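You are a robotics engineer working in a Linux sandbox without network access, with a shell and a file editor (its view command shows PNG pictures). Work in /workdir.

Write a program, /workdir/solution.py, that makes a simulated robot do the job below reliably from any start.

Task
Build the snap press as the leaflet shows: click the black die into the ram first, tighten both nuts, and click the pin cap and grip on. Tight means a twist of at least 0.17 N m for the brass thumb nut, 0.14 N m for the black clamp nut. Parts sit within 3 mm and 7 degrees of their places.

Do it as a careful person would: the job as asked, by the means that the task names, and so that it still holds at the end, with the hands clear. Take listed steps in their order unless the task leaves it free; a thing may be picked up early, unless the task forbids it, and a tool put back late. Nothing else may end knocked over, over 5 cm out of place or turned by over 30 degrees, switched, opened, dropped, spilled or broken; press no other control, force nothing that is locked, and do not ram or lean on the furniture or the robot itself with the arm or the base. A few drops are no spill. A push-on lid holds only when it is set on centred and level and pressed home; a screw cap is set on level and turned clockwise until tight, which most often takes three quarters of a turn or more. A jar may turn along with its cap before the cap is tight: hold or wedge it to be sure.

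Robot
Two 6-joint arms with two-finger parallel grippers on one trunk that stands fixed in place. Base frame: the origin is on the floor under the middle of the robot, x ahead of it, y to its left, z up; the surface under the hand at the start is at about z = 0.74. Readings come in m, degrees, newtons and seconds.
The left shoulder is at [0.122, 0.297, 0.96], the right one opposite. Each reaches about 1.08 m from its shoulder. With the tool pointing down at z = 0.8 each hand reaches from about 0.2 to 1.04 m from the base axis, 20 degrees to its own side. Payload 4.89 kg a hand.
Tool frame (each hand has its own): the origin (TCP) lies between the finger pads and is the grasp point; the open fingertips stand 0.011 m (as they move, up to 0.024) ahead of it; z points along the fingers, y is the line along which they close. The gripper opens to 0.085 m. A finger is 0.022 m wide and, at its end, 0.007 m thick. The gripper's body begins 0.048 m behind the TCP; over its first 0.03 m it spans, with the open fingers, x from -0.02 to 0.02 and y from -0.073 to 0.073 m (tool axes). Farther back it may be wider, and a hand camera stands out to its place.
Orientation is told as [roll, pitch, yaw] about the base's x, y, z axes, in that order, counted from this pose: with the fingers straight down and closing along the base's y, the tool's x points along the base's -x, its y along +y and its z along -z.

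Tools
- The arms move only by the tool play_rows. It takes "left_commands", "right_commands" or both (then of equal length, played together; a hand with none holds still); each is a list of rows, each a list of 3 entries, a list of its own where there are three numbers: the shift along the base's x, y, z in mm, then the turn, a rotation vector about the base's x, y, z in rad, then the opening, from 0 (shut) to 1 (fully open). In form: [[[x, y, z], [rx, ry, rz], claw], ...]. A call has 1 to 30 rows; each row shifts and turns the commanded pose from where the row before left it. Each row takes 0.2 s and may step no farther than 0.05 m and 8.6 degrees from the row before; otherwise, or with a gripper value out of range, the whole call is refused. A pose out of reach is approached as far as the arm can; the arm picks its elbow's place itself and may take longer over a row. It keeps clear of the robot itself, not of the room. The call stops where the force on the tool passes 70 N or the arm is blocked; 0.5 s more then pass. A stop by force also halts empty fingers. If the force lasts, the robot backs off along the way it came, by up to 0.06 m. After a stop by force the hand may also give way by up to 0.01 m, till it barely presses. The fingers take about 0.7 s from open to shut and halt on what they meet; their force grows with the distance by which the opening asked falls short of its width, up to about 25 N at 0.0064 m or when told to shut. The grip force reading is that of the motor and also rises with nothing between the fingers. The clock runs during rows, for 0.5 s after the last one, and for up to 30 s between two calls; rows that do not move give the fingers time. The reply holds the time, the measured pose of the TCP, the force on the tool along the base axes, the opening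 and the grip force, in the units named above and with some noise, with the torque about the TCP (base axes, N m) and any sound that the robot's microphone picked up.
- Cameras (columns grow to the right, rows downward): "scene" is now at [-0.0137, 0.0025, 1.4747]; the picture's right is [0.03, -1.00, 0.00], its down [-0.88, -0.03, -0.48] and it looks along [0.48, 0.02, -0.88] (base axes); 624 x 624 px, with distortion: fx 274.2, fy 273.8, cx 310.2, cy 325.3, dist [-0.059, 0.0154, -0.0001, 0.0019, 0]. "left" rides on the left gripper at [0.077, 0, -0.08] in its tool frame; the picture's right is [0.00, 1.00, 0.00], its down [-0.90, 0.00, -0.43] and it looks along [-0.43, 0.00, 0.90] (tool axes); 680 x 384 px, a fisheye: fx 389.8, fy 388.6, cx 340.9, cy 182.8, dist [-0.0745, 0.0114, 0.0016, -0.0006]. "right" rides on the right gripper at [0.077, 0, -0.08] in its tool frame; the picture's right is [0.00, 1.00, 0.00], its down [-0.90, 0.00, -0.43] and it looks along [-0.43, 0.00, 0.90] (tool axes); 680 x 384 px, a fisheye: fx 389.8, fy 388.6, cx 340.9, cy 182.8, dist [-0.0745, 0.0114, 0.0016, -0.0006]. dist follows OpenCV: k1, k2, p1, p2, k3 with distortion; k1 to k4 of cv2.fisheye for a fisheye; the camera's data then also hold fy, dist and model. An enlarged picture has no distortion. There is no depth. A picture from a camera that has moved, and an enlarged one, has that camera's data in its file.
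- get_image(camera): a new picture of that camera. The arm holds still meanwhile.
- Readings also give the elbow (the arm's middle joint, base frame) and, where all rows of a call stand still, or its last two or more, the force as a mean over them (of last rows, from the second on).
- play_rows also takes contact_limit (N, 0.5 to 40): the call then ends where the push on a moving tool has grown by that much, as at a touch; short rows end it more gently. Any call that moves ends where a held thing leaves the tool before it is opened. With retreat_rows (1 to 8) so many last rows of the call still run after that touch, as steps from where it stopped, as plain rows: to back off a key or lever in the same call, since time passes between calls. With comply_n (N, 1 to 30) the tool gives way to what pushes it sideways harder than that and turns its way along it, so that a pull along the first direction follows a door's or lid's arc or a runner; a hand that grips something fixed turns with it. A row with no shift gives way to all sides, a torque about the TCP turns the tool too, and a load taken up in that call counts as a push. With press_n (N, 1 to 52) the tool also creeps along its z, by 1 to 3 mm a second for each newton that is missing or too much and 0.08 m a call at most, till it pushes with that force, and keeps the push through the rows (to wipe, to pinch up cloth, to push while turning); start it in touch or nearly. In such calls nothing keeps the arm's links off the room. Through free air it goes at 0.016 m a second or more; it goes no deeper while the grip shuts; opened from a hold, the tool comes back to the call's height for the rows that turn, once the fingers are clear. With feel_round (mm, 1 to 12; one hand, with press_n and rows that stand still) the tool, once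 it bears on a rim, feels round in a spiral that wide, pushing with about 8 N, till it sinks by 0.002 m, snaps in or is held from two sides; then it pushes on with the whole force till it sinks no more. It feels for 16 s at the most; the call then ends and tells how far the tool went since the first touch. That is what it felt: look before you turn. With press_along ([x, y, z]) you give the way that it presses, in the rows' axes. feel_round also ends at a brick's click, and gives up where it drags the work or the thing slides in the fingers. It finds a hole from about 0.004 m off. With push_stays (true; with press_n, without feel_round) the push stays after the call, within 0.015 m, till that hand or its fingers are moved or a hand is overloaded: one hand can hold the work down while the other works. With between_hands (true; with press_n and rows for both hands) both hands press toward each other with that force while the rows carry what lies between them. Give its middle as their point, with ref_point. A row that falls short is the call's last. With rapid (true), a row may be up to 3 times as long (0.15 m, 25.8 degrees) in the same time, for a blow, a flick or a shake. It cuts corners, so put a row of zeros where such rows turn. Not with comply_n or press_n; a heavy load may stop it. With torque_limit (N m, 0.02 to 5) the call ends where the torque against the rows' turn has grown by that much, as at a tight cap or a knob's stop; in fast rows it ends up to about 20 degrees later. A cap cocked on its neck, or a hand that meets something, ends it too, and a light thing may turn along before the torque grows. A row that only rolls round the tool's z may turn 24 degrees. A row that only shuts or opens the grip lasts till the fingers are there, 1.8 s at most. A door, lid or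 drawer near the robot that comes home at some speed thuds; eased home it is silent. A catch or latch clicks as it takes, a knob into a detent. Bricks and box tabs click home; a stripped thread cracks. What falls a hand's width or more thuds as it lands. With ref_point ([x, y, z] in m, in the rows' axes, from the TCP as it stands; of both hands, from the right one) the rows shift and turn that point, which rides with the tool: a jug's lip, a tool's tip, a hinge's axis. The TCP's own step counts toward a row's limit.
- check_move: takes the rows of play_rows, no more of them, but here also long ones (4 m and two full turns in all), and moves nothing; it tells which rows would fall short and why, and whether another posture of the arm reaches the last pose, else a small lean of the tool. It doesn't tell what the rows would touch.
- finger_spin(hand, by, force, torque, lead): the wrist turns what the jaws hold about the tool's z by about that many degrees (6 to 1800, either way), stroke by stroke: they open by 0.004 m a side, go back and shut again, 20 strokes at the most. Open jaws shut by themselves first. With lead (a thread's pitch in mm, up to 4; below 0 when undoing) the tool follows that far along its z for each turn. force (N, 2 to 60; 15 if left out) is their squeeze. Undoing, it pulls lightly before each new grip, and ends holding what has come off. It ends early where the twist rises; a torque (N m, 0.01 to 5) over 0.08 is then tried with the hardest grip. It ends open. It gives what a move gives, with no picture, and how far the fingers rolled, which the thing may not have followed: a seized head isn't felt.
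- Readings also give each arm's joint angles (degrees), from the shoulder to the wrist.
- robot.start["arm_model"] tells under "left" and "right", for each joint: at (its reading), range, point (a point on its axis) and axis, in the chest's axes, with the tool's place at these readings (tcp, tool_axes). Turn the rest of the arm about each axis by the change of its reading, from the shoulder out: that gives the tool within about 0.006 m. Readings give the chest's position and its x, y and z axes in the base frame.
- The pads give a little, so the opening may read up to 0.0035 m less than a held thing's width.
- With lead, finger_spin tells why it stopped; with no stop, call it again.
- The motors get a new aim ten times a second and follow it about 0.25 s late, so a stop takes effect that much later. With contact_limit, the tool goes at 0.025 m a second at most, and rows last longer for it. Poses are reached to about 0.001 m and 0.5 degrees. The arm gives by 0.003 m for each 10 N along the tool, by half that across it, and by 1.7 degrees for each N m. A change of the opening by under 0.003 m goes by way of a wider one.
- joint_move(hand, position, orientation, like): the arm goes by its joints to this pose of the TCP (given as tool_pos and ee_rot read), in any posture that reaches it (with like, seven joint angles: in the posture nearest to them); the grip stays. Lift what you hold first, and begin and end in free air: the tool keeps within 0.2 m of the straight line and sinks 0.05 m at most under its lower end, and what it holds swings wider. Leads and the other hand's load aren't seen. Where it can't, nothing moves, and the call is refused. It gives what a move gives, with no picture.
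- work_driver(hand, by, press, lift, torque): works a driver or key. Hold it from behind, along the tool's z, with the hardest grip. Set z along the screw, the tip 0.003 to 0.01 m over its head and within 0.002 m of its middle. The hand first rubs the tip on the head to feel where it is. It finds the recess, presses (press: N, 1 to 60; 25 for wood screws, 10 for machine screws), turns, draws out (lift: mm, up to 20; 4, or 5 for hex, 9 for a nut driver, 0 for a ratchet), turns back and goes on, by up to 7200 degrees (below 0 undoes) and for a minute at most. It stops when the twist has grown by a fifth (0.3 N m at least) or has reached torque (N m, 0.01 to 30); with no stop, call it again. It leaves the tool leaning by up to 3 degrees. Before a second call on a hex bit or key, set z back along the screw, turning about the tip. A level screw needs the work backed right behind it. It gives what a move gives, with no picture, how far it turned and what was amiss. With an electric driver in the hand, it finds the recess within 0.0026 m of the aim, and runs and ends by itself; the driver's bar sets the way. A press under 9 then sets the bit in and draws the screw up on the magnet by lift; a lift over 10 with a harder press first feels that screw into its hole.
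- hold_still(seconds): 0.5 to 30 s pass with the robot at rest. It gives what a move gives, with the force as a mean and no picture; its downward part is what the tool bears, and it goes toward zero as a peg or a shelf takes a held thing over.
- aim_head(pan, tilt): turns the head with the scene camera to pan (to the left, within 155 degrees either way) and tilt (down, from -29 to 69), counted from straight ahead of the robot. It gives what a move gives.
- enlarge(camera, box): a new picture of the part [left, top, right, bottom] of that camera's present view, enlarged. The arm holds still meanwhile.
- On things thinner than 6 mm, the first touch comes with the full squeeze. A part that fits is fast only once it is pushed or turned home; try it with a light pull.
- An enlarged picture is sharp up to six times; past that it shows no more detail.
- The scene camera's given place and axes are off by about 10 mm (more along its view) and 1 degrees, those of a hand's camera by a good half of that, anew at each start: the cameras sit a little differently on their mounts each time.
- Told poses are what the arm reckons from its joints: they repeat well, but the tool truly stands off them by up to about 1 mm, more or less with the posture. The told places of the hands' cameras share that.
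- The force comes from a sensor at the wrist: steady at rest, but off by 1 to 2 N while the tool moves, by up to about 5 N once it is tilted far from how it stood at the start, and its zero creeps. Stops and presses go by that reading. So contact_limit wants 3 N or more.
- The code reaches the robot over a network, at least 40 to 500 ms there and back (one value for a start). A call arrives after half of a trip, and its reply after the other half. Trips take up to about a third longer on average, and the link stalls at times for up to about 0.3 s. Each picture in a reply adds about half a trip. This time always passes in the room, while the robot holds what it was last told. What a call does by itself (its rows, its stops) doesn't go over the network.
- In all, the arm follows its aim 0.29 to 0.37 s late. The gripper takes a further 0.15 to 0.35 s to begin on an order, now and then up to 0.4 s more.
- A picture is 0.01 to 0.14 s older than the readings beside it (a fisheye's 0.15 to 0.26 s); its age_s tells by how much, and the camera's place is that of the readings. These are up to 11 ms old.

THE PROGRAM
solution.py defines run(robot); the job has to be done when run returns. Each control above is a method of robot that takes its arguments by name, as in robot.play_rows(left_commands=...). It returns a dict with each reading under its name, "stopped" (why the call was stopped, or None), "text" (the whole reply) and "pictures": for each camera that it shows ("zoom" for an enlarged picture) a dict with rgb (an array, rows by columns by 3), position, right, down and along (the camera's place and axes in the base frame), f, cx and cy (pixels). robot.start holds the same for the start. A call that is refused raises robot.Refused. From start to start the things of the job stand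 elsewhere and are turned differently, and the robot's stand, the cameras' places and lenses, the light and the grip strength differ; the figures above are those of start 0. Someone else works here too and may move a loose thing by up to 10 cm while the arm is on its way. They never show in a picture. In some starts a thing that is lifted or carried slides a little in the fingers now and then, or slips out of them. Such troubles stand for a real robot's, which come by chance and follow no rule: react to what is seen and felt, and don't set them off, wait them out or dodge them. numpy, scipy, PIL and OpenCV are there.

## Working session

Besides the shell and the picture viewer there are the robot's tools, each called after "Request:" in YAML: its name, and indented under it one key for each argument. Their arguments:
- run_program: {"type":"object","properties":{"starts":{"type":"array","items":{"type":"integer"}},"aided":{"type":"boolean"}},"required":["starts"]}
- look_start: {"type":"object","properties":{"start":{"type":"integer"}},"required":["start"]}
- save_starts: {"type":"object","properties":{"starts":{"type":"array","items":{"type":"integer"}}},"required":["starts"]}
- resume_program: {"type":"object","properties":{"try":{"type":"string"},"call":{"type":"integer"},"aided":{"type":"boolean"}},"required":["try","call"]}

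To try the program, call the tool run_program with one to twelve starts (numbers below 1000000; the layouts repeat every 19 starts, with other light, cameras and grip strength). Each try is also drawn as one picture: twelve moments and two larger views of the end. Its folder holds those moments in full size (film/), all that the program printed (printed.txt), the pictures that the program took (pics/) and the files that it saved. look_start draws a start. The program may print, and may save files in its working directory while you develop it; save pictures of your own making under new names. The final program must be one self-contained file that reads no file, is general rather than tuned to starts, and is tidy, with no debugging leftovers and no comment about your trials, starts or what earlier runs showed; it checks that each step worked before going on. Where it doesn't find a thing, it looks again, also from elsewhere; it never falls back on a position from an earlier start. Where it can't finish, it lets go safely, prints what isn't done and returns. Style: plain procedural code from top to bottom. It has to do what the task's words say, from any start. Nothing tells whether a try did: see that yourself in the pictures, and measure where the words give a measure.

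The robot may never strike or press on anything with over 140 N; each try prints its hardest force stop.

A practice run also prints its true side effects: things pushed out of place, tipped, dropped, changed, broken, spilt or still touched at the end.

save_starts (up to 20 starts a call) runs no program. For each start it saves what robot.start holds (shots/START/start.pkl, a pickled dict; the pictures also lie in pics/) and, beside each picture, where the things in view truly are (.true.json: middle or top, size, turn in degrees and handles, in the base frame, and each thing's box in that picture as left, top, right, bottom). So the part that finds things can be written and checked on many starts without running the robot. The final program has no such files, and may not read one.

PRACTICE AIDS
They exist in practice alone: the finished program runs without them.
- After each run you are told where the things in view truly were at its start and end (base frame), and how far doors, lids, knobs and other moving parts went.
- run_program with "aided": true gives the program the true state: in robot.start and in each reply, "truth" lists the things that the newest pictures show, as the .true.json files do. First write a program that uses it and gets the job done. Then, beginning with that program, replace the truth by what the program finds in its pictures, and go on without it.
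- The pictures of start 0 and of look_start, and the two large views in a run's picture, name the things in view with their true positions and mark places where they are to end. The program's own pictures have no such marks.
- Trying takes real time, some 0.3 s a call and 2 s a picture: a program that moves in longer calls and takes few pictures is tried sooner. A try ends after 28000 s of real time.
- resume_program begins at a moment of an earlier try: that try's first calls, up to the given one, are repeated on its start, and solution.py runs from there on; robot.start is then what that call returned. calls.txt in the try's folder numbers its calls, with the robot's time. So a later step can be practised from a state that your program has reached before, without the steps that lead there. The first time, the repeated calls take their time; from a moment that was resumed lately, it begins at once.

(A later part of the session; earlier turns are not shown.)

```bash
cd /workdir && cat src/00_head.py src/10_math.py src/25_parts.py src/40_arm.py
```

```text
"""Builds the snap press from its leaflet with two arms.

Every part is found by fitting the edges of its model to camera pictures, gripped where the hand has room, measured
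again in the fingers, put in place by feel, and looked at before the next step begins. Lengths are in mm.
"""
import re

import cv2
import numpy as np
from scipy.optimize import least_squares, linear_sum_assignment
from scipy.spatial import ConvexHull, cKDTree
from scipy.spatial.transform import Rotation

X, Y, Z = np.eye(3)
DOWN = np.diag([-1.0, 1.0, -1.0])
HANDS = ("left", "right")
SIDE = {"left": 1, "right": -1}
OTHER = {"left": "right", "right": "left"}
TABLE = 740.0
HOVER = 70.0
EDGE = 0.45
MAT = np.array([87.0, 107.0, 86.0])
S = {}


# ---------------------------------------------------------------- poses (4 x 4, in mm)

def unit(v):
    v = np.asarray(v, float)
    return v / (np.linalg.norm(v, axis=-1, keepdims=True) + 1e-12)


def turn(axis, degrees):
    return Rotation.from_rotvec(unit(axis) * np.radians(degrees)).as_matrix()


def pose(place=(0, 0, 0), axes=None):
    T = np.eye(4)
    T[:3, 3] = place
    if axes is not None:
        T[:3, :3] = axes
    return T


def inv(T):
    return pose(-T[:3, :3].T @ T[:3, 3], T[:3, :3].T)


def apply(T, points):
    return np.asarray(points, float) @ T[:3, :3].T + T[:3, 3]


def shifted(T, by):
    return pose(T[:3, 3] + by, T[:3, :3])


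def turned(T, R, about):
    return pose(about + R @ (T[:3, 3] - about), R @ T[:3, :3])


def nudged(T, step):
    """T shifted by step[:3] and turned about its own origin by the rotation vector step[3:]."""
    return pose(T[:3, 3] + step[:3], Rotation.from_rotvec(step[3:6]).as_matrix() @ T[:3, :3])


def rotvec(R):
    return Rotation.from_matrix(R).as_rotvec()


def angle(a, b):
    return np.degrees(np.arccos(np.clip(unit(a) @ unit(b), -1, 1)))


def swing(a, b):
    """The least rotation that takes direction a to direction b."""
    axis = np.cross(unit(a), unit(b))
    if np.linalg.norm(axis) < 1e-6:
        axis = np.cross(a, X if abs(unit(a)[0]) < 0.9 else Y)
    return turn(axis, angle(a, b))


def level(degrees):
    return np.array([np.cos(np.radians(degrees)), np.sin(np.radians(degrees)), 0.0])


def heading(v):
    return np.degrees(np.arctan2(v[1], v[0]))


def wrap(degrees):
    return (degrees + 180) % 360 - 180


def surface(shape, spacing):
    """Points all over a shape, about so far apart."""
    points = [shape["point"]]
    for a, b, c in shape["tri"]:
        n = int(max(np.linalg.norm(b - a), np.linalg.norm(c - a), np.linalg.norm(c - b)) / spacing) + 1
        u, v = np.tril_indices(n + 1)
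        points.append(a + np.outer(u - v, b - a) / n + np.outer(v, c - a) / n)
    points = np.vstack(points)
    return points[np.unique(np.floor(points / spacing), axis=0, return_index=True)[1]]


def patch(x0, x1, z0, z1):
    """Points of a part's middle plane, y = 0, over which the two pads can bear."""
    x, z = np.meshgrid(np.linspace(x0, x1, int((x1 - x0) / 2) + 1), np.linspace(z0, z1, int(z1 - z0) + 1))
    return np.stack([x.ravel(), 0 * x.ravel(), z.ravel()], 1)


def rests(hull, centre, spins):
    """The directions, in a part's own axes, that can point down while it lies still on a flat table."""
    if spins:
        radius = np.hypot(hull[:, 0], hull[:, 1])
        hull, centre = np.c_[np.r_[radius, -radius], np.tile(hull[:, 2], 2)].round(1), centre[::2]
    faces, found = ConvexHull(hull).equations, []
    normal, gap = faces[:, :-1], -faces[:, :-1] @ centre - faces[:, -1]
    for i in np.argsort(gap):
        down = np.array([abs(normal[i, 0]), 0, normal[i, 1]]) if spins else normal[i]
        if gap[i] <= gap[normal @ normal[i] > np.cos(np.radians(8))].min() and all(angle(down, d) > 12 for d in found):
            leaning = unit(normal[i] + 0.07 * unit(np.random.default_rng(0).normal(size=(60, len(centre)))))
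            if ((hull - centre) @ leaning.T).max(0).min() > gap[i]:
                found.append(down)
    return found


def part(shape, colour, grams, centre, holds, spins=False):
    """holds: (width, patch, the patch's axes) for each place where the part can be gripped; spins: it is round about its z."""
    cloud, centre, hull = surface(shape, 3.0), np.array(centre, float), shape["tri"].reshape(-1, 3)
    hull = hull[ConvexHull(hull).vertices]
    return dict(shape=shape, colour=colour, grams=grams, centre=centre, holds=holds, spins=spins, cloud=cloud, rests=rests(hull, centre, spins),
                skin=np.vstack([hull, cloud[::3]]),
                low=cloud.min(0), high=cloud.max(0), size=np.linalg.norm(cloud - centre, axis=1).max())


def turned_part(profile, colour, grams, centre, holds, *marks):
    holds = [(width, patch(0, 0, z0, z1), np.eye(3)) for width, z0, z1 in holds]
    return part(join(lathe(profile), *marks), colour, grams, [0, 0, centre], holds, spins=True)


def ruling(xs, ys):
    """The white lines on the board, without their crossings."""
    steps = np.array([-15, -5, 5, 15])
    rows = [[x, y + d, 0] for x in xs for y in np.arange(-375, 376, 50) for d in steps]
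    columns = [[x + d, y, 0] for y in ys for x in np.arange(-130, 71, 50) for d in steps]
    n = len(rows) + len(columns)
    return dict(tri=np.zeros((0, 3, 3)), point=np.array(rows + columns, float), tangent=np.array([Y] * len(rows) + [X] * len(columns)),
                n1=np.tile(Z, (n, 1)), n2=np.tile(Z, (n, 1)), sharp=np.ones(n, bool), line=True)


def cradle(x, y, gap, bed, top):
    return join(box(x - gap - 4.2, x + gap + 4.2, y - 5, y + 5, 0, bed), box(x + gap, x + gap + 4.2, y - 5, y + 5, bed, top),
                box(x - gap - 4.2, x - gap, y - 5, y + 5, bed, top))


# The press's own axes: from the middle of the frame's foot, x towards the column, y to the left, z up.
UPRIGHT = pose(axes=turn(X, 90))
CHEEK = [[38 + 13 * np.cos(a), 81 + 13 * np.sin(a)] for a in np.linspace(0, np.pi, 13)] + [[25, 35], [51, 35]]
RAM = [(0, 0), (12.1, 0), (13, 0.9), (13, 10), (8, 10), (8, 70.6), (7, 72)]
FRAME = join(soft_box(-85, 85, -60, 60, 0, 15, 3), soft_box(30, 70, -20, 20, 15, 75, 3),
             lathe([(17, 15), (18, 15), (16, 30), (6.4, 30), (5.4, 29), (5.4, 16), (0, 16)], pose([-50, 0, 0])),
             lathe([(2.95, 14), (2.95, 26), (2, 28), (0, 28)], pose([-7, 42, 0]), 16),
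             lathe([(2.95, 14), (2.95, 30), (2, 32), (0, 32)], pose([-7, -42, 0]), 16),
             loft([square(*s) for s in ((11, 11, 74), (11, 11, 75), (11, 11, 105), (9, 9, 109), (0, 0, 109))], pose([50, 0, 0])),
             lathe([(4, 108), (4, 120), (3, 121), (0, 121)], pose([50, 0, 0]), 16))
BOARD = box(-170, 110, -430, 430, -9, 0)
FITTINGS = join(box(-125, -95, 134, 230, 0, 14), mouth(4.6, [-110, 214.6, 14], Z), mouth(5.8, [-110, 149.4, 14], Z),
                cradle(-30, -185, 4.6, 14, 19), cradle(-30, -222, 10.6, 8, 19),
                cradle(70, -135, 6.7, 14, 21), cradle(70, -215, 6.7, 14, 21))
GRID = ruling([-155.1, -105.1, -55.1, -5.1, 45.0, 95.5], [-401.3, -350.6, -300.1, -250.1, -200.9, -150.5, -100.2, -49.9, -0.7,
                                                        49.5, 99.7, 150.1, 198.9, 249.4, 299.8, 350.4, 399.7])
PARTS = {
    "frame": part(FRAME, "blue", 3000, [0, 0, 15], []),
    "black die": turned_part([(0, 0), (2.8, 0), (3.7, 1), (3.7, 9), (7.5, 9), (7.5, 23.5), (6, 25), (0, 25)],
                             "black", 25, 15.5, [(15, 9, 23.5)]),
    "ram": turned_part(RAM + [(5, 72), (4, 71), (4, 62), (0, 62)], "steel", 135, 29, [(26, 1, 10), (16, 10, 70)]),
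    "ram with die": turned_part(RAM + [(7.5, 72), (7.5, 86.5), (6, 88), (0, 88)], "steel", 160, 37, [(26, 1, 10), (16, 10, 70)]),
    "brass die": turned_part([(0, 0), (4.1, 0), (5.1, 1), (5.1, 12), (11, 12), (11, 23), (10, 24), (0, 24)],
                             "brass", 45, 15.9, [(22, 12, 23)], mouth(7.5, [0, 0, 24], Z), mouth(5.5, [0, 0, 24], Z)),
    "edge guide": part(join(box(-19, 19, -55, 55, 0, 4.7), box(-23.6, -19, -22, 22, 0, 28),
                            *[mouth(3.6, [0, y, z], up) for y in (-42, 42) for z, up in ((4.7, Z), (0, -Z))]),
                       "steel", 190, [-4.8, 0, 5], [(44, patch(-23.3, -19.3, 6, 28), np.eye(3))]),
    "thumb nut": turned_part([(3.35, 0), (7.5, 0), (7.5, 6), (11.85, 6), (11.85, 16), (10.85, 17), (3.35, 17), (3.35, 0)],
                             "brass", 45, 10.1, [(24, 6, 16)]),
    "head": part(join(lathe([(8.4, 0), (17, 0), (17, 35), (9.4, 35), (8.4, 34), (8.4, 0)]), soft_box(9, 83, -13.6, 13.6, 0, 35, 2),
                      loft([square(*s) for s in ((11.5, 11.5, 0), (20, 20, 0), (20, 20, 35), (11.5, 11.5, 35), (11.5, 11.5, 0))],
                           pose([100, 0, 0])),
                      prism(CHEEK, 6.6, 13.6, UPRIGHT), prism(CHEEK, -13.6, -6.6, UPRIGHT),
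                      *[mouth(5.3, [38, side * y, 81], side * way) for side in (-1, 1) for y, way in ((13.6, Y), (6.6, -Y))]),
                 "blue", 450, [51, 0, 23], [(27.2, patch(26, 50, 50, 90), np.eye(3))]),
    "clamp nut": turned_part([(4.4, 0), (12, 0), (12, 5), (15.8, 5), (15.8, 16), (14.8, 17), (4.4, 17), (4.4, 0)],
                             "black", 20, 9.5, [(32, 5, 16)]),
    "spring": turned_part([(9.5, 0.6), (11.7, 0.6), (11.7, 26.8), (9.5, 26.8), (9.5, 0.6)], "steel", 15, 13.7, [(23.4, 1, 26)]),
    "lever": part(join(prism([[-11, -3.8], [-6.8, -8], [124, -8], [124, 8], [-6.8, 8], [-11, 3.8]], -6, 6, UPRIGHT),
                       lathe([(5, 123), (5, 153), (4, 155), (0, 155)], pose(axes=swing(Z, X)), 20),
                       mouth(5.2, [0, 6, 0], Y), mouth(5.2, [0, -6, 0], -Y)),
                  "steel", 220, [65, 0, 0], [(12, patch(30, 122, -8, 8), np.eye(3)), (16, patch(30, 122, -6, 6), turn(X, 90))]),
    "pin": turned_part([(0, 0), (2.3, 0), (4, 3), (4, 38), (10, 38), (10, 53), (9, 54), (0, 54)],
                       "steel", 55, 38.6, [(20, 38, 53), (8, 3, 38)]),
    "cap": turned_part([(0, 11), (4.2, 11), (4.2, 1), (5.2, 0), (10, 0), (10, 15), (8, 17), (0, 17)], "brass", 6, 8.8, [(20, 0, 15)]),
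    "grip": turned_part([(0, 30), (5.2, 30), (5.2, 1), (6.2, 0), (12, 0), (12, 58), (10, 60), (0, 60)], "red", 30, 31, [(24, 0, 58)]),
}
CRADLED = {"lever": pose([70, -110, 22], turn(Z, -90)), "pin": pose([-30, -176, 18], swing(Z, -Y))}
HINGED = pose([38, 0, 81], turn(Z, 180) @ turn(Y, 1.4))
EITHER_WAY_UP = {"spring": pose([0, 0, 27.4], turn(X, 180)), "lever": pose(axes=turn(X, 180))}
# For each part: what it sits on and, in that thing's axes, its pose there, the way in, how many mm before its seat it
# enters, and the middle and half the size of the region to look at.
CHEEKS = [38, 0, 72], 26
SEATS = {
    "black die": ("ram", pose([0, 0, 63]), -Z, 9, ([0, 0, 42], 36)),
    "brass die": ("frame", pose([-50, 0, 18]), -Z, 12, ([-50, 0, 25], 22)),
    "edge guide": ("frame", pose([-7, 0, 15]), -Z, 17, ([-25, 0, 15], 62)),
    "thumb nut": ("frame", pose([-7, -42, 21]), -Z, 11, ([-7, -42, 20], 24)),
    "head": ("frame", pose([-50, 0, 75]), -Z, 46, ([50, 0, 85], 40)),
    "clamp nut": ("frame", pose([50, 0, 110]), -Z, 11, ([50, 0, 115], 14)),
    "spring": ("head", pose([0, 0, 34.5]), -Z, 1, ([6, 0, 35], 26)),
    "ram with die": ("head", pose([0, 0, 72.7], turn(X, 180)), -Z, 78, ([12, 0, 40], 34)),
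    "lever": ("head", pose([38, 0, 85], turn(Z, 180)), X, 24, CHEEKS),
    "pin": ("head", pose([38, 24.2, 81], swing(Z, -Y)), Y, 38, CHEEKS),
    "cap": ("head", pose([38, 14.2, 81], swing(Z, Y)), -Y, 11, CHEEKS),
    "grip": ("lever", pose([125, 0, 0], swing(Z, X)), -X, 30, ([125, 0, 0], 32)),
}
LEAFLET = prism([[0, 0], [193, 0], [97, 265]], -210, 210, UPRIGHT)


# ---------------------------------------------------------------- the arms and the room they need

def arm_sizes(model, chest):
    point, axis = np.array(model["point"]) * 1000, np.array(model["axis"])
    span = lambda i, j: np.linalg.norm(np.cross(point[j] - point[i], axis[1]))
    return dict(base=point[0] + chest, aside=abs((point[5] - point[0]) @ axis[1]), upper=span(1, 3), fore=span(3, 4),
                wrist=np.linalg.norm(point[6] - point[5] - axis[6] * ((point[6] - point[5]) @ axis[6])),
                tool=abs((np.array(model["tcp"]) * 1000 - point[5]) @ axis[6]))


def posture(hand, T):
    """For tool poses (..., 4, 4): how many degrees the joints have to spare, the last joint's angle, and balls along the arm."""
    arm, mirror = S["arm"][hand], np.array([1, -SIDE[hand], 1])
    x, z = T[..., :3, 0] * mirror, T[..., :3, 2] * mirror
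    w = (T[..., :3, 3] - arm["base"]) * mirror - arm["tool"] * z
    far = np.hypot(w[..., 0], w[..., 1])
    pan = np.arctan2(w[..., 1], w[..., 0]) - np.arcsin(np.minimum(arm["aside"] / far, 1))
    out = np.stack([np.cos(pan), np.sin(pan), 0 * pan], -1)
    n = np.cross(Z, out)
    a = unit(np.cross(n, z))
    w1 = w + arm["wrist"] * a - arm["aside"] * n
    reach = np.linalg.norm(w1, axis=-1)
    elbow = np.arccos(np.clip((reach ** 2 - arm["upper"] ** 2 - arm["fore"] ** 2) / (2 * arm["upper"] * arm["fore"]), -1, 1))
    lift = np.arctan2((w1 * out).sum(-1), w1[..., 2]) - np.arctan2(arm["fore"] * np.sin(elbow), arm["upper"] + arm["fore"] * np.cos(elbow))
    last = np.degrees(np.arctan2((np.cross(a, x) * z).sum(-1), (a * x).sum(-1)))
    spare = np.min([np.degrees(elbow) - 16, 160 - np.degrees(elbow), 172 - abs(last), 70 - abs(np.degrees(np.arcsin((z * n).sum(-1)))),
                    (far - arm["aside"] - 25) / 2, np.degrees(lift) + 60], axis=0)
    bend = arm["upper"] * (np.sin(lift)[..., None] * out + np.cos(lift)[..., None] * Z)
    balls = np.stack([w + 55 * z, w, w + 50 * a, w + 100 * a, w1 + 65 * n, w1, 0.85 * w1 + 0.15 * bend, 0.7 * w1 + 0.3 * bend], -2)
    balls = balls * mirror + arm["base"]
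    trunk = np.hypot(balls[..., 0], balls[..., 1]).min(-1) - 135
    return np.minimum(spare, trunk / 2), last, balls


def tip(opening):
    """How far the fingertips stand ahead of the TCP."""
    return np.sqrt(57.15 ** 2 - (opening / 2 - 5.1) ** 2) - 32.6


def gripper(opening):
    """Boxes (low, high corners) round the half of the gripper with y > 0; the first one is the pad."""
    g, t = opening / 2, tip(opening)
    return np.array([[[-11, g, t - 37.5], [11, g + 7, t]], [[-9.5, g, t - 34], [9.5, g + 14, t - 6]],
                     [[-14, g, t - 42], [14, g + 17, t - 33]], [[-17, g, t - 56], [17, min(g + 39, 77), t - 41]],
                     [[-20, min(g, 12), -50], [20, min(g + 48, 77), t - 55]], [[-20, 0, -96], [20, min(g + 58, 75), -48]],
                     [[-38, 0, -150], [38, 38, -100]], [[-57, 0, -122], [-28, 18, -80]], [[38, 0, -130], [64, 10, -108]],
                     [[60, 0, -118], [101, 22, -81]]])


def finger_mesh(hand, T):
    """Triangles round the fingers with the tool at T, to tell what they hide."""
    boxes = gripper(max(opening_of(hand), S["width"][hand]) + 0.4)[:6]
    sides = [box(low[0], high[0], *sorted(side * np.array([low[1], high[1]])), low[2], high[2]) for low, high in boxes for side in (1, -1)]
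    return apply(T, join(*sides)["tri"])


def corners(low, high):
    return np.stack([np.where([i & 1, i & 2, i & 4], high, low) for i in range(8)], -2).reshape(-1, 3)


def box_gap(points, low, high):
    """The least distance from any of the points to any of the boxes."""
    if not len(points):
        return 99.0
    gap = np.maximum(np.maximum(low[:, None] - points, points - high[:, None]), 0)
    return np.sqrt(np.einsum("bpi,bpi->bp", gap, gap).min())


def floor(points, rim=1):
    """The height of the board, or of the table beside it, under the points."""
    local = apply(inv(S["press"]), points)
    return S["press"][2, 3] - 9.0 * ((abs(local[..., 0] + 30) > 140 + rim) | (abs(local[..., 1]) > 430 + rim))


def headroom(T, opening, count):
    """How far the gripper's first count boxes, or all but its pads, are above the board or table, for tool poses (..., 4, 4)."""
    boxes = gripper(opening)[:count] if count else gripper(opening)[1:]
    points = corners(boxes[:, 0], boxes[:, 1])
    points = np.vstack([points, points * [1, -1, 1]]) @ np.swapaxes(T[..., :3, :3], -1, -2) + T[..., None, :3, 3]
    return (points[..., 2] - floor(points)).min(-1)


def arm_cloud(hand, T, opening):
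    """Points on the gripper and the wrist with the tool at T, and on what the hand holds."""
    half = np.vstack([np.stack(np.meshgrid(*[np.linspace(a, b, int((b - a) / 12) + 2) for a, b in zip(low, high)]), -1).reshape(-1, 3)
                      for low, high in gripper(opening)])
    balls = posture(hand, T)[2][:, None] + 55 * unit(np.random.default_rng(0).normal(size=(80, 3)))
    load = [apply(T @ H, PARTS[name]["cloud"]) for name, H in filter(None, [S["held"][hand]])]
    return np.vstack([apply(T, half), apply(T, half * [1, -1, 1]), balls.reshape(-1, 3)] + load)


def obstacles(*but, hand=None):
    """Points on everything that stands on the table, but for the named parts, and on a hand (by default the one that has to stay)."""
    clouds = [apply(S["press"], S["fixed"])] + [apply(T, S["paper"]) for T in S["leaflets"]] + S["strays"]
    clouds += [arm_cloud(h, tool(h), opening_of(h)) for h in filter(None, [hand or S["busy"]])]
    return np.vstack(clouds + [apply(T, PARTS[name]["cloud"]) for name, T in S["at"].items() if name not in but])


def clearance(hand, T, opening, cloud, load=None):
    """The least gap between the cloud and the gripper, the wrist and a load given as (part's name, its pose in the tool)."""
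    local = apply(inv(T), cloud)
    local = local[(np.abs(local - [20, 0, -55]) < [115, 110, 130]).all(1)]
    local[:, 1] = np.abs(local[:, 1])
    boxes = gripper(opening)
    gap = box_gap(local, boxes[:, 0], boxes[:, 1])
    balls = posture(hand, T)[2]
    tall = cloud[cloud[:, 2] > balls[:, 2].min() - 95][::3]
    gap = min(gap, box_gap(tall, balls, balls) - 62 if len(tall) else 99, balls[:, 2].min() - S["press"][2, 3] - 62)
    if load:
        shape, P = PARTS[load[0]], T @ load[1]
        lowest = apply(P, corners(shape["low"], shape["high"]))[:, 2].min() - S["press"][2, 3]
        gap = min(gap, lowest, box_gap(apply(inv(P), cloud), shape["low"][None], shape["high"][None]))
    return gap


# ---------------------------------------------------------------- moving

def order(name, **arguments):
    reply = getattr(S["robot"], name)(**arguments)
    if "left_tool_pos" in reply:
        S["reading"] = reply
    for sound in re.findall("snap|pop", str(reply.get("heard"))):
        S["clicked"] = sound == "snap"
    return reply


def tool(hand):
    roll_pitch_yaw = Rotation.from_euler("xyz", S["reading"][hand + "_ee_rot"], degrees=True)
    return pose(np.array(S["reading"][hand + "_tool_pos"]) * 1000, roll_pitch_yaw.as_matrix() @ DOWN)


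def opening_of(hand):
    return S["reading"][hand + "_opening"] * 1000


def force_on(hand):
    return np.array(S["reading"].get(hand + "_mean force", S["reading"][hand + "_ft_force"]), float)


def rows_along(hand, path, stride=np.inf, twist=np.inf):
    rows, last = [], S["aim"][hand]
    for T in path:
        shift, spin = T[:3, 3].round(1) - last[:3, 3].round(1), rotvec(T[:3, :3] @ last[:3, :3].T)
        n = int(max(np.linalg.norm(shift) / stride, np.degrees(np.linalg.norm(spin)) / twist)) + 1
        steps = np.diff(np.outer(np.arange(n + 1) / n, shift).round(1), axis=0).round(1)
        rows += [[step.tolist(), (spin / n).tolist(), S["claw"][hand] / 85] for step in steps]
        last = T
    return rows


def play(hand, path, stride=45, twist=8.4, rest=1, **options):
    """Moves the tool through the poses and stays there for rest rows; returns the last reply."""
    rows = rows_along(hand, path + path[-1:] * rest, stride, twist)
    for i in range(0, len(rows), 30):
        reply = order("play_rows", **{hand + "_commands": rows[i:i + 30]}, **options)
        if reply["stopped"]:
            break
    S["aim"][hand] = tool(hand) if reply["stopped"] or "press_n" in options else path[-1]
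    return reply


def set_claw(hand, opening):
    S["claw"][hand] = float(np.clip(opening, 0, 85))
    return play(hand, [S["aim"][hand]], rest=0)


def shift_by(hand, by, stride=15, **options):
    return play(hand, [shifted(S["aim"][hand], by)], stride, **options)


def settle(hand, goal, way):
    """Brings the held part to where the tool pose goal puts it, coming to it along the way that it is to go on."""
    name, H = S["held"][hand]
    for _ in range(3):
        play(hand, [shifted(goal, -3 * way), shifted(goal, -1.5 * way), goal], stride=10, twist=3, rest=2)
        S["aim"][hand] = tool(hand)
        if np.linalg.norm(np.cross(box_of(name, tool(hand) @ H) - box_of(name, goal @ H), way), axis=1).max() < 0.5:
            break


def between(hand, A, B, long_way, bowed):
    """Poses from A to B, with the tool's lean and its turn about the vertical changing evenly."""
    lean = [rotvec(swing(-Z, T[:3, 2])) for T in (A, B)]
    yaw = [heading(-Rotation.from_rotvec(-v).apply(T[:3, 0])) for v, T in zip(lean, (A, B))]
    sweep = wrap(yaw[1] - yaw[0])
    sweep -= 360 * np.sign(sweep) * long_way
    base = S["arm"][hand]["base"]
    a, b = A[:3, 3] - base, B[:3, 3] - base
    n = int(max(np.linalg.norm(b - a) / 30, abs(sweep) / 16, np.degrees(np.linalg.norm(lean[1] - lean[0])) / 8)) + 1
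    path = []
    for s in np.arange(1, n + 1) / n:
        place = a + s * (b - a)
        if bowed:
            far = (1 - s) * np.hypot(*a[:2]) + s * np.hypot(*b[:2])
            place = far * level(heading(a) + s * wrap(heading(b) - heading(a))) + place[2] * Z
        path.append(pose(base + place, Rotation.from_rotvec(lean[0] + s * (lean[1] - lean[0])).as_matrix() @ turn(Z, yaw[0] + s * sweep) @ DOWN))
    return path


def reachable(hand, path):
    """Asks the robot whether the arm gets along the path without meeting the robot itself."""
    kept = [path[i] for i in np.unique(np.linspace(len(path) - 1, 0, min(len(path), 24)).astype(int))]
    try:
        return "fall short" not in order("check_move", **{hand + "_commands": rows_along(hand, kept)})["text"]
    except S["robot"].Refused:
        return False


def column(T, a, b):
    """T at heights from a, which is left out, to b."""
    return [shifted(T, (h - T[2, 3]) * Z) for h in np.linspace(a, b, int(abs(b - a) / 30 + 0.999) + 1)[1:]]


def routes(hand, goal, cloud):
    """Clear ways from here to the goal, the plainest first: straight up or down, across, and straight down or up."""
    start, load = S["aim"][hand], S["held"][hand]
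    opening, (low, top) = max(S["claw"][hand], opening_of(hand)), sorted([start[2, 3], goal[2, 3]])
    for height in [top, *np.arange(top + 22, S["press"][2, 3] + 420, 22), *np.arange(top - 40, low, -40)]:
        A, B = shifted(start, (height - start[2, 3]) * Z), shifted(goal, (height - goal[2, 3]) * Z)
        first, last = column(start, start[2, 3], height), column(goal, height, goal[2, 3])
        free = [A] + first * bool(height < start[2, 3]) + last * bool(height < goal[2, 3])
        margin = 14 if first or last else min(14, clearance(hand, A, opening, cloud, load) - 1, clearance(hand, B, opening, cloud, load) - 1)
        for long_way, bowed in ((0, 0), (1, 0), (0, 1), (1, 1)):
            over = between(hand, A, B, long_way, bowed)
            spare, roll, _ = posture(hand, np.array([start] + first + over + last))
            if spare[1:].min() < min(-2, spare[0] - 1) or np.abs(np.diff(roll)).max() > 90:
                continue
            if all(clearance(hand, T, opening, cloud, load) >= max(margin, 3) for T in free + over) \
                    and all(clearance(hand, T, opening, cloud) > 0.5 for T in first + last):
                yield first + [A] * bool(first) + over + [B] * bool(last) + last
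                break


def travel(hand, goal):
    """Takes the hand to the goal, clear of everything; False if there is no way."""
    load = S["held"][hand]
    cloud = obstacles(hand=OTHER[hand])
    for _, path in zip(range(3), routes(hand, goal, cloud)):
        if reachable(hand, path):
            reply = play(hand, path, stride=32 if load else 45, rest=2)
            S["aim"][hand] = tool(hand)
            if reply["stopped"] or np.linalg.norm(tool(hand)[:3, 3] - goal[:3, 3]) > 6:
                raise RuntimeError(f"the {hand} hand stopped on its way: {reply['stopped']}")
            return True
    return False


def waiting_pose(hand, aside=430):
    return pose([440, SIDE[hand] * aside, S["press"][2, 3] + 340], DOWN)


def edge_away(hand):
    """Moves a hand that is hemmed in a little way, to where it has most room; False if it cannot."""
    start, cloud, opening = S["aim"][hand], obstacles(hand=OTHER[hand]), max(S["claw"][hand], opening_of(hand))
    room = lambda T: min(clearance(hand, T, opening, cloud, S["held"][hand]), 10 * posture(hand, T)[0] + 20)
    best = room(start), None
    for way in [Z, -start[:3, 2]] + [unit(level(yaw) + up * Z) for yaw in range(0, 360, 45) for up in (0, 0.7)]:
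        gaps = [room(shifted(start, by * way)) for by in (0, 10, 25, 45, 70)]
        if min(gaps) > min(gaps[0], 6) - 1 and gaps[-1] > best[0]:
            best = gaps[-1], way
    return best[1] is not None and not shift_by(hand, 70 * best[1], 20)["stopped"]


def go(hand, goal):
    """As travel, if need be after edging away or by way of the hand's waiting place; it fails where there is no way."""
    if not (travel(hand, goal) or (edge_away(hand) and travel(hand, goal)) or (travel(hand, waiting_pose(hand, 300)) and travel(hand, goal))):
        raise RuntimeError(f"the {hand} hand finds no clear way")


def park(hand):
    """Takes a hand out of the way of the other one and of the scene camera."""
    goal = waiting_pose(hand, 470 + max(0, SIDE[hand] * S["press"][1, 3]))
    if hand != S["busy"] and np.linalg.norm(tool(hand)[:3, 3] - goal[:3, 3]) > 20:
        go(hand, goal)


# ---------------------------------------------------------------- taking pictures

def told_pose(picture):
    u, _, v = np.linalg.svd(np.array([picture["right"], picture["down"], picture["along"]], float).T)
    return pose(np.array(picture["position"], float) * 1000, u @ v)


def view_of(camera, picture):
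    """A picture with its camera's corrected pose and, for a hand's camera, the pose of the tool."""
    told = told_pose(picture)
    view = dict(camera=camera, rgb=picture["rgb"], told=told, T=told @ S["fix"][camera], soft=[], model=picture.get("model"),
                dist=picture.get("dist"), f=picture["f"], fy=picture.get("fy", picture["f"]), cx=picture["cx"] - 0.5, cy=picture["cy"] - 0.5)
    if camera in HANDS:
        off = inv(tool(camera) @ S["mount"][camera]) @ told
        S["mount"][camera] = S["mount"][camera] @ nudged(np.eye(4), 0.15 * np.r_[off[:3, 3], rotvec(off[:3, :3])])
        view["tool"] = told @ inv(S["mount"][camera])
    return view


def whole_view(camera):
    S["lens"][camera] = view_of(camera, order("get_image", camera=camera)["pictures"][camera])
    return dict(S["lens"][camera], soft=[])


def lens_at(camera, T=None):
    """The camera's whole view, without a new picture, as it is now or with the tool at T."""
    told = S["lens"][camera]["told"] if camera == "scene" else (tool(camera) if T is None else T) @ S["mount"][camera]
    return dict(S["lens"][camera], T=told @ S["fix"][camera])


def close_view(camera, points, margin=8):
    """An enlarged picture that takes in the points."""
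    lens = lens_at(camera)
    h, w = lens["rgb"].shape[:2]
    uv = project(lens, points).clip(0, [w, h])
    half = np.clip(np.ptp(uv, axis=0).max() / 2 + margin, w / 12, h / 2)
    u, v = ((uv.min(0) + uv.max(0)) / 2).clip(half, [w - half, h - half])
    reply = order("enlarge", camera=camera, box=[int(u - half), int(v - half), int(u - half) + int(2 * half), int(v - half) + int(2 * half)])
    return view_of(camera, reply["pictures"]["zoom"])


def viewpoint(hand, target, distance, yaw, slant):
    """The tool pose from which its camera looks at the target, heading yaw, slant degrees off the vertical."""
    mount = S["mount"][hand]
    R = turn(Z, yaw) @ turn(Y, angle(mount[:3, 2], Z) - slant) @ DOWN
    return pose(target - R @ (mount[:3, 3] + distance * mount[:3, 2]), R)


def begin(robot):
    start = robot.start
    S.clear()
    S.update(robot=robot, reading=start, at={}, strays=[], leaflets=[], mat={}, held=dict.fromkeys(HANDS), width=dict.fromkeys(HANDS, 0),
             press=pose([500, 0, TABLE + 9]), grasps={}, idle={}, taken={}, busy=None, clicked=False,
             fix={camera: np.eye(4) for camera in HANDS + ("scene",)})
    S["aim"] = {hand: tool(hand) for hand in HANDS}
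    S["claw"] = {hand: min(opening_of(hand), 85) for hand in HANDS}
    S["arm"] = {hand: arm_sizes(start["arm_model"][hand], np.array(start["chest position"]) * 1000) for hand in HANDS}
    S["mount"] = {hand: inv(tool(hand)) @ told_pose(start["pictures"][hand]) for hand in HANDS}
    S["lens"] = {camera: view_of(camera, picture) for camera, picture in start["pictures"].items()}
    rim = BOARD["point"][BOARD["point"][:, 2] > -0.1][::2]
    S["paper"] = surface(LEAFLET, 14)
    S["fixed"] = np.vstack([surface(FRAME, 3.5), surface(FITTINGS, 3.0), rim])
```

```bash
cd /workdir && cat src/60_plan.py src/70_handle.py
```

```text
# ---------------------------------------------------------------- choosing grasps

def grasps(name):
    """The ways to hold a part: tool poses in the part's axes, the part's widths there, and how poor each hold is."""
    if name not in S["grasps"]:
        info, found = PARTS[name], []
        for (width, points, axes), lean in ((hold, lean) for hold in info["holds"] for lean in range(0, 360, 15)):
            R, reach, boxes = axes @ turn(Y, lean), tip(width), gripper(width + 2.4)
            spots, cloud, centre, options = points @ turn(Y, lean), info["cloud"] @ R, info["centre"] @ R, []
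            low, high = spots.min(0), spots.max(0)
            step = max(3, (high[0] - low[0]) / 9)
            sideways = int(((high[0] - low[0]) / 2 + 7) / step)
            for x in (low[0] + high[0]) / 2 + step * np.arange(-sideways, sideways + 1):
                for z in np.arange(low[2] + 4, high[2] + 11, max(1.5, (high[2] - low[2]) / 12)) - reach:
                    on = spots[(abs(spots[:, 0] - x) < 10.5) & (abs(spots[:, 2] - z - reach + 18.5) < 17.5)]
                    if len(on) > 6:
                        mid = on.mean(0)
                        spread = np.sqrt(((on - mid) ** 2).sum(1).mean())
                        strain = info["grams"] * np.linalg.norm((centre - mid)[::2]) / (spread + 1) / 1000
                        depth = z + reach - mid[2]
                        options.append((0.6 * max(4.5 - spread, 0) + strain + ((mid[0] - x) / 9) ** 2 + 0.5 * max(5.5 - depth, 0) + 0.02 * depth, x, z))
            for cost, x, z in options:
                local = cloud - [x, 0, z]
                local[:, 1] = abs(local[:, 1])
                if cost < 4 and box_gap(local, boxes[:2, 0], boxes[:2, 1]) > 0.8 and box_gap(local, boxes[2:, 0], boxes[2:, 1]) > 3:
                    found += [(pose(R @ [x, 0, z], R @ turn(Z, flip)), width, cost) for flip in ((0,) if info["spins"] else (0, 180))]
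        S["grasps"][name] = [np.array(column) for column in zip(*found)]
    return S["grasps"][name]


def station(name, T, cloud, hands=HANDS, way=None, suits=None, extra=0.0):
    """What each hand and grasp costs with the part at T: lying loose, or in its place, which it enters along way (in mm).

    suits(tool poses, grasps) adds a cost of its own. The gaps to the cloud are looked into later, for the best ones only.
    """
    G, widths, _ = grasps(name)
    spins = np.array([T])
    if PARTS[name]["spins"]:
        T = T @ pose(axes=turn(Z, heading(T[2, :2]) * (abs(T[2, 2]) < 0.9999)))
        spins = np.array([T @ pose(axes=turn(Z, a)) for a in range(0, 360, 15)])
    down, askew = (np.einsum("sj,gj->gs", spins[:, 2, :3], G[:, :3, i]) for i in (2, 1))
    g, s = np.nonzero((down < -0.45) & (abs(askew) < 0.24) if way is None else (down < 0.1) & ((abs(askew) < 0.4) | (name == "lever")))
    W = spins[s] @ G[g]
    base = (np.degrees(np.arccos(np.clip(-down[g, s], -1, 1))) / 42) ** 2 + 3 * abs(askew[g, s]) + extra
    for width in np.unique(widths):
        same = widths[g] == width
        room = np.minimum(headroom(W[same], width, 2), headroom(W[same], width + 16, None) - 2)
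        base[same] += np.where(room < 1.2, np.inf, 0.3 * np.maximum(3 - room, 0))
    base = base + (suits(W, G[g]) if suits else 0)
    g, s, W, base = (a[np.isfinite(base)] for a in (g, s, W, base))
    cost = np.full((2, len(G), len(spins)), np.inf, np.float32)
    for hand in hands:
        spare, last, balls = posture(hand, W)
        spare = np.min([spare, posture(hand, W + pose(60 * Z) - np.eye(4))[0], (balls[..., 2].min(-1) - S["press"][2, 3] - 70) / 2], axis=0)
        cost[HANDS.index(hand), g, s] = base + np.where(spare < 2, np.inf, np.maximum(25 - spare, 0) * 0.04 + (last / 150) ** 2 * 0.5)
    aside = apply(inv(S["press"]), middle(name, T))[1]
    return dict(spins=spins, cost=cost, best=cost.min(2), cloud=cloud, way=way, sure={}, across=np.where([[aside < 85], [aside > -85]], np.inf, 0))


def backed(W, by):
    return shifted(W, -by * W[:3, 2])


def look_into(name, place, h, g):
    """Adds the cost of tight gaps for a grasp's best turn at a station; True if that had been done already."""
    s = place["cost"][h, g].argmin()
    if (h, g, s) in place["sure"]:
        return True
    G, widths, _ = grasps(name)
    W, way = place["spins"][s] @ G[g], place["way"]
    if way is None:
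        poses, opening, least = [W, backed(W, 14), backed(W, 35), backed(W, HOVER), shifted(W, 15 * Z), shifted(W, 45 * Z)], widths[g] + 14, 1.5
    else:
        poses, opening, least = [W, shifted(W, -way / 2), shifted(W, -way), backed(W, 14), backed(W, 35)], widths[g] + 8, 0.8
    gap = 99
    for T in poses:
        gap = min(gap, clearance(HANDS[h], T, opening, place["cloud"]))
        if gap < least or posture(HANDS[h], T)[0] < 1:
            gap = -np.inf
            break
    if gap > 0 and clearance(HANDS[h], W, widths[g], place["cloud"]) < least:
        gap = -np.inf
    place["sure"][h, g, s] = W
    place["cost"][h, g, s] += 0.15 * max(3 + 5 * (way is None) - gap, 0)
    place["best"][h, g] = place["cost"][h, g].min()
    return False


def free_spots(name, cloud):
    """The roomiest places on the board, two on each side of the frame, not far from the middle of the robot."""
    local = apply(inv(S["press"]), cloud)
    tall = cKDTree(local[local[:, 2] > 2, :2])
    margin = min(PARTS[name]["size"], 45) + 14
    x, y = np.meshgrid(np.arange(-170 + margin, 111 - margin, 10), np.arange(-430 + margin, 431 - margin, 10))
    spots = np.c_[x.ravel(), y.ravel()]
    room = tall.query(spots)[0]
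    world = apply(S["press"], np.c_[spots, 0 * room])
    worth = np.minimum(room, 100) - 0.1 * np.linalg.norm(world[:, :2] - [470, 0], axis=1)
    chosen = []
    for side in (1, -1, 1, -1):
        chosen.append(world[np.where(side * spots[:, 1] > 90, worth, -np.inf).argmax()])
        worth[np.linalg.norm(world - chosen[-1], axis=1) < 130] = -np.inf
    return chosen


def resting(name, spot, down, yaw):
    R = turn(Z, yaw) @ swing(down, -Z)
    T = pose(spot - R @ PARTS[name]["centre"], R)
    return shifted(T, (spot[2] - apply(T, PARTS[name]["skin"])[:, 2].min()) * Z)


def stopovers(name, cloud, hands, downs=None):
    """Stations at which the part can be set down on the board."""
    info, places = PARTS[name], []
    tall = cKDTree(cloud[cloud[:, 2] > S["press"][2, 3] + 2, :2])
    for spot in free_spots(name, cloud):
        for down in downs or info["rests"]:
            upright = info["spins"] and abs(down[2]) > 0.99
            for yaw in [0] if upright else range(0, 360, 30):
                T = resting(name, spot, down, yaw)
                points = apply(T, info["skin"])
                foot = points[points[:, 2] < spot[2] + 0.7]
                tippy = (middle(name, T)[2] - spot[2]) / max(np.ptp(foot[:, :2], axis=0).max(), 1)
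                if tippy < 3 and tall.query(points[:, :2])[0].min() > 14 and floor(points, -8).min() > spot[2] - 1:
                    places.append(station(name, T, cloud, hands, extra=0.3 * tippy + 0.3 * (info["spins"] and not upright)))
    return places


def plan(name, goals, hands, own_side=False):
    """The first leg of the best way to take a part to one of the goal stations, with up to two stopovers.

    With own_side, the last leg begins on its hand's side of the frame.
    Returns the hand, the grasp's number, the tool's poses at both ends and whether the leg ends at a goal.
    """
    cloud, poor = obstacles(name), grasps(name)[2]
    start, stops = station(name, S["at"][name], cloud, hands), None
    leaving = lambda place, layers, k: place["best"] + poor + layers[k] + (place["across"] if own_side and k == 0 else 0)
    for _ in range(6000):
        arrivals = [np.array([goal["best"] for goal in goals])]
        layers = [arrivals[0].min(0)]
        for k in range(2 * bool(stops)):
            arrivals.append(np.array([stop["best"] + leaving(stop, layers, k).min() + 2.5 for stop in stops]))
            layers.append(arrivals[-1].min(0))
        total = np.array([leaving(start, layers, k) for k in range(len(layers))])
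        depth, h, g = np.unravel_index(total.argmin(), total.shape)
        if stops is None and total.min() > 7:
            stops = stopovers(name, cloud, hands)
            continue
        if not np.isfinite(total.min()):
            break
        legs = [(start, h, g)]
        for k in range(depth, -1, -1):
            place = (stops if k else goals)[arrivals[k][:, h, g].argmin()]
            legs.append((place, h, g))
            if k:
                h, g = np.unravel_index(leaving(place, layers, k - 1).argmin(), place["best"].shape)
                legs.append((place, h, g))
        if all([look_into(name, *leg) for leg in legs]):
            ends = [place["sure"][h, g, place["cost"][h, g].argmin()] for place, h, g in legs[:2]]
            S["last plan"] = round(total.min(), 1).item(), [(HANDS[h], round(angle(p["sure"][h, g, p["cost"][h, g].argmin()][:3, 2], -Z))) for p, h, g in legs]
            return HANDS[legs[0][1]], legs[0][2], ends[0], ends[1], depth == 0
    raise RuntimeError(f"no hand can take the {name} to its place")


# ---------------------------------------------------------------- picking up, carrying and setting down

def box_of(name, T, margin=0):
    return apply(T, corners(PARTS[name]["low"] - margin, PARTS[name]["high"] + margin))


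def aligned(name, T, like):
    """The pose T of a round part, turned about its own axis so as to be nearest to the pose like."""
    if not PARTS[name]["spins"]:
        return T
    return pose(T[:3, 3], swing(like[:3, 2], T[:3, 2]) @ like[:3, :3])


def upending(name, T, like):
    """For a part that is the same either way up, the change that brings its pose T nearest to the pose like."""
    return EITHER_WAY_UP[name] if name in EITHER_WAY_UP and T[:3, 2] @ like[:3, 2] < 0 else np.eye(4)


def apart(name, T, U):
    """How far the points of a part are from each other, at most, between two of its poses."""
    points = PARTS[name]["skin"]
    return np.linalg.norm(apply(aligned(name, T, U), points) - apply(U, points), axis=1).max()


def look_at_loose(hand, name):
    """Measures a loose part afresh with the hand's camera; if it is not near its last place, it is sought everywhere."""
    old = S["at"][name]
    view = close_view(hand, box_of(name, old, 22))
    screens, eye, best = screens_for(view, name), view["T"][:3, 3], (0, None)
    points = apply(old, PARTS[name]["skin"])
    if (points[:, 2] - floor(points, 3)).min() > 4:
        T = fit([view], name, old, [3, 3, 0.7, 0.5, 0.5, 0.5], (4, 3, 2, 1, 0.6, 0.4), screens)
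        best = likeness(view, name, T, screens), T
    elif inside(view, project(view, middle(name, old))):
        best = identify(view, name, project(view, middle(name, old)), 8 + 0.15 * PARTS[name]["size"], screens, old)
        lean = 8 if may_lean(name, best[1]) else 0.2
        T = fit([view], name, best[1], [2, 2, 0.4 + 0.15 * lean, lean, lean, 3], (1, 0.7, 0.5, 0.4), screens)
        rest = nearest_rest(name, T)
        if np.linalg.norm(rotvec(rest)) < np.radians(3.5 if PARTS[name]["spins"] else 2):
            T = fit([view], name, grounded(name, turned(T, rest, middle(name, T)), eye), [2, 2, 0.4, 0.2, 0.2, 3], (0.7, 0.5, 0.4), screens)
        best = likeness(view, name, T, screens, True), T
    if best[0] > 0.62:
        T = best[1] @ upending(name, best[1], old)
        S["at"][name] = aligned(name, T, old) if angle(T[:3, 2], old[:3, 2]) < 45 else T
    else:
        del S["at"][name]
        if take_stock(wide_view(hand), [name]):
            seek([name])
    return apart(name, S["at"][name], old)


def holding(hand):
    """Whether the fingers still stand apart by the width of what they took."""
    return -5 < opening_of(hand) - S["width"][hand] < 2.5


def look_in_hand(hand):
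    """Measures how the part sits in the fingers; False, with the hand emptied, if it is no longer there."""
    name, H = S["held"][hand]
    if holding(hand):
        view = close_view(hand, box_of(name, tool(hand) @ H, 5))
        base, info, screens = view["tool"], PARTS[name], finger_mesh(hand, view["tool"])
        centre, best = pose(apply(H, info["centre"])), (0, None)
        for slid in (False, True):
            starts = [H]
            if slid:
                poses = [base @ turned(H, turn(Y, a), np.array([0, 0, tip(S["width"][hand]) - 7])) for a in range(-60, 61, 5)]
                ranked = scan(view, info["shape"], info["colour"], info["cloud"], poses, middle(name, base @ H), info["size"], 14)[:4]
                down = inv(base)[:3, :3] @ view["T"][:3, 1]
                starts = [shifted(inv(base) @ T, down * slide[1] / pixels_per_mm(view, middle(name, T))) for _, T, slide in ranked]
            for start in starts:
                moved = lambda x: nudged(centre, x) @ inv(centre) @ start
                spread = [6, 0.5, 6, 0.01, 0.1, 0.01] if slid else [1.2, 0.5, 1, 0.01, 0.04, 0.01]
                x = adjust(lambda x: [(view, info["shape"], base @ moved(x), screens)], spread, (2.5, 2, 1.4, 1, 0.7, 0.5, 0.35, 0.25))
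                best = max(best, (likeness(view, name, base @ moved(x), screens) - 0.03 * slid, moved(x)), key=lambda b: b[0])
            if best[0] > 0.85:
                break
        if best[0] > 0.5:
            S["held"][hand] = name, best[1]
        return True
    S["held"][hand], S["width"][hand] = None, 0
    return False


def grip(hand, width):
    """Shuts the fingers on something that wide; True if they met it."""
    S["width"][hand] = width
    set_claw(hand, width - 9)
    return holding(hand)


def ungrip(hand, by=8):
    """Opens the fingers by a little; what they held stays where it is."""
    if S["held"][hand]:
        name, H = S["held"][hand]
        S["at"][name] = tool(hand) @ H
    set_claw(hand, S["width"][hand] + by)
    S["held"][hand], S["width"][hand] = None, 0


def seize(hand, name, g, W):
    """Shuts the fingers on a part with grasp g, the tool about at W; False if it lies otherwise than thought, or is not met."""
    G, width = grasps(name)[0][g], grasps(name)[1][g]
    park(OTHER[hand])
    S["claw"][hand] = width + 14
    go(hand, backed(W, HOVER))
    if look_at_loose(hand, name) > 4 + 0.04 * PARTS[name]["size"]:
        return False
    T = aligned(name, S["at"][name], W @ inv(G))
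    W = shifted(T @ G, max(1.2 - headroom(T @ G, width, 2), 0) * Z)
    play(hand, [backed(W, 24)], stride=30)
    if play(hand, [W], stride=5, contact_limit=7)["stopped"] or not grip(hand, width):
        back_off(hand, name)
        return False
    del S["at"][name]
    H = inv(tool(hand)) @ T
    H = turned(H, swing(H[:3, :3] @ G[:3, 1], Y), np.zeros(3))
    S["held"][hand] = name, shifted(H, -apply(H, G[:3, 3])[1] * Y)
    return True


def back_off(hand, name):
    """Opens the fingers after a grasp that failed, and looks where the part is now."""
    set_claw(hand, max(S["claw"][hand], opening_of(hand) + 14))
    S["width"][hand] = 0
    play(hand, [backed(S["aim"][hand], HOVER)], stride=25)
    look_at_loose(hand, name)


def take(hand, name, g, W):
    """Picks a loose part up; False if it did not come along."""
    if not seize(hand, name, g, W):
        return False
    W, T = S["aim"][hand], tool(hand) @ S["held"][hand][1]
    S["taken"][hand] = W
    play(hand, [shifted(W, h * Z) for h in (2, 5, 12, 45)], stride=15)
    if not look_in_hand(hand):
        S["at"][name] = T
        back_off(hand, name)
    return bool(S["held"][hand])


def carry(hand, W):
    """Takes the held part to the tool pose W and measures it there; False, with the part found again, if it fell."""
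    name = S["held"][hand][0]
    try:
        go(hand, W)
    except RuntimeError:
        if holding(hand):
            raise
    if look_in_hand(hand):
        return True
    seek([name])
    return False


def set_down(hand, W):
    """Lowers the held part on to the board with the tool about at W, lets go and backs away."""
    name, H = S["held"][hand]
    T = W @ H
    if carry(hand, shifted(W, 30 * Z)):
        H = S["held"][hand][1]
        T = turned(W @ H, nearest_rest(name, W @ H), middle(name, T))
        T = shifted(T, (S["press"][2, 3] - apply(T, PARTS[name]["skin"])[:, 2].min()) * Z)
        W = T @ inv(H)
        play(hand, [shifted(W, 3 * Z)], stride=12, twist=4)
        play(hand, [shifted(W, -2.5 * Z)], stride=0.7, contact_limit=3)
        ungrip(hand, 12)
        play(hand, [backed(S["aim"][hand], 12), backed(S["aim"][hand], HOVER)], stride=15)
        look_at_loose(hand, name)


def lay_aside(hand):
    """Sets the held part down on a free spot, turned as it was when it was taken."""
    name, H = S["held"][hand]
    cloud, W = obstacles(), S["taken"][hand]
    for spot in sorted(free_spots(name, cloud), key=lambda spot: -SIDE[hand] * (spot - S["press"][:3, 3])[1]):
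        there = shifted(W, (spot - middle(name, W @ H)) * [1, 1, 0])
        if posture(hand, there)[0] > 1 and clearance(hand, there, S["width"][hand] + 12, cloud) > 2:
            return set_down(hand, there)
    set_down(hand, W)


def bring(name, goals, pick=True):
    """Gets the part into a hand so that it can go to one of goals(); returns the hand and the tool's pose at that goal.

    Without pick, the part is only laid where a hand can take it up in that way while the other one is busy at the frame.
    """
    for _ in range(10):
        hand, g, W, then, last = plan(name, goals(), [hand for hand in HANDS if hand != S["busy"]], bool(S["busy"]) or not pick)
        if last and not pick:
            return hand, then
        if take(hand, name, g, W):
            if last:
                return hand, then
            set_down(hand, then)
    raise RuntimeError(f"the {name} cannot be picked up")
```

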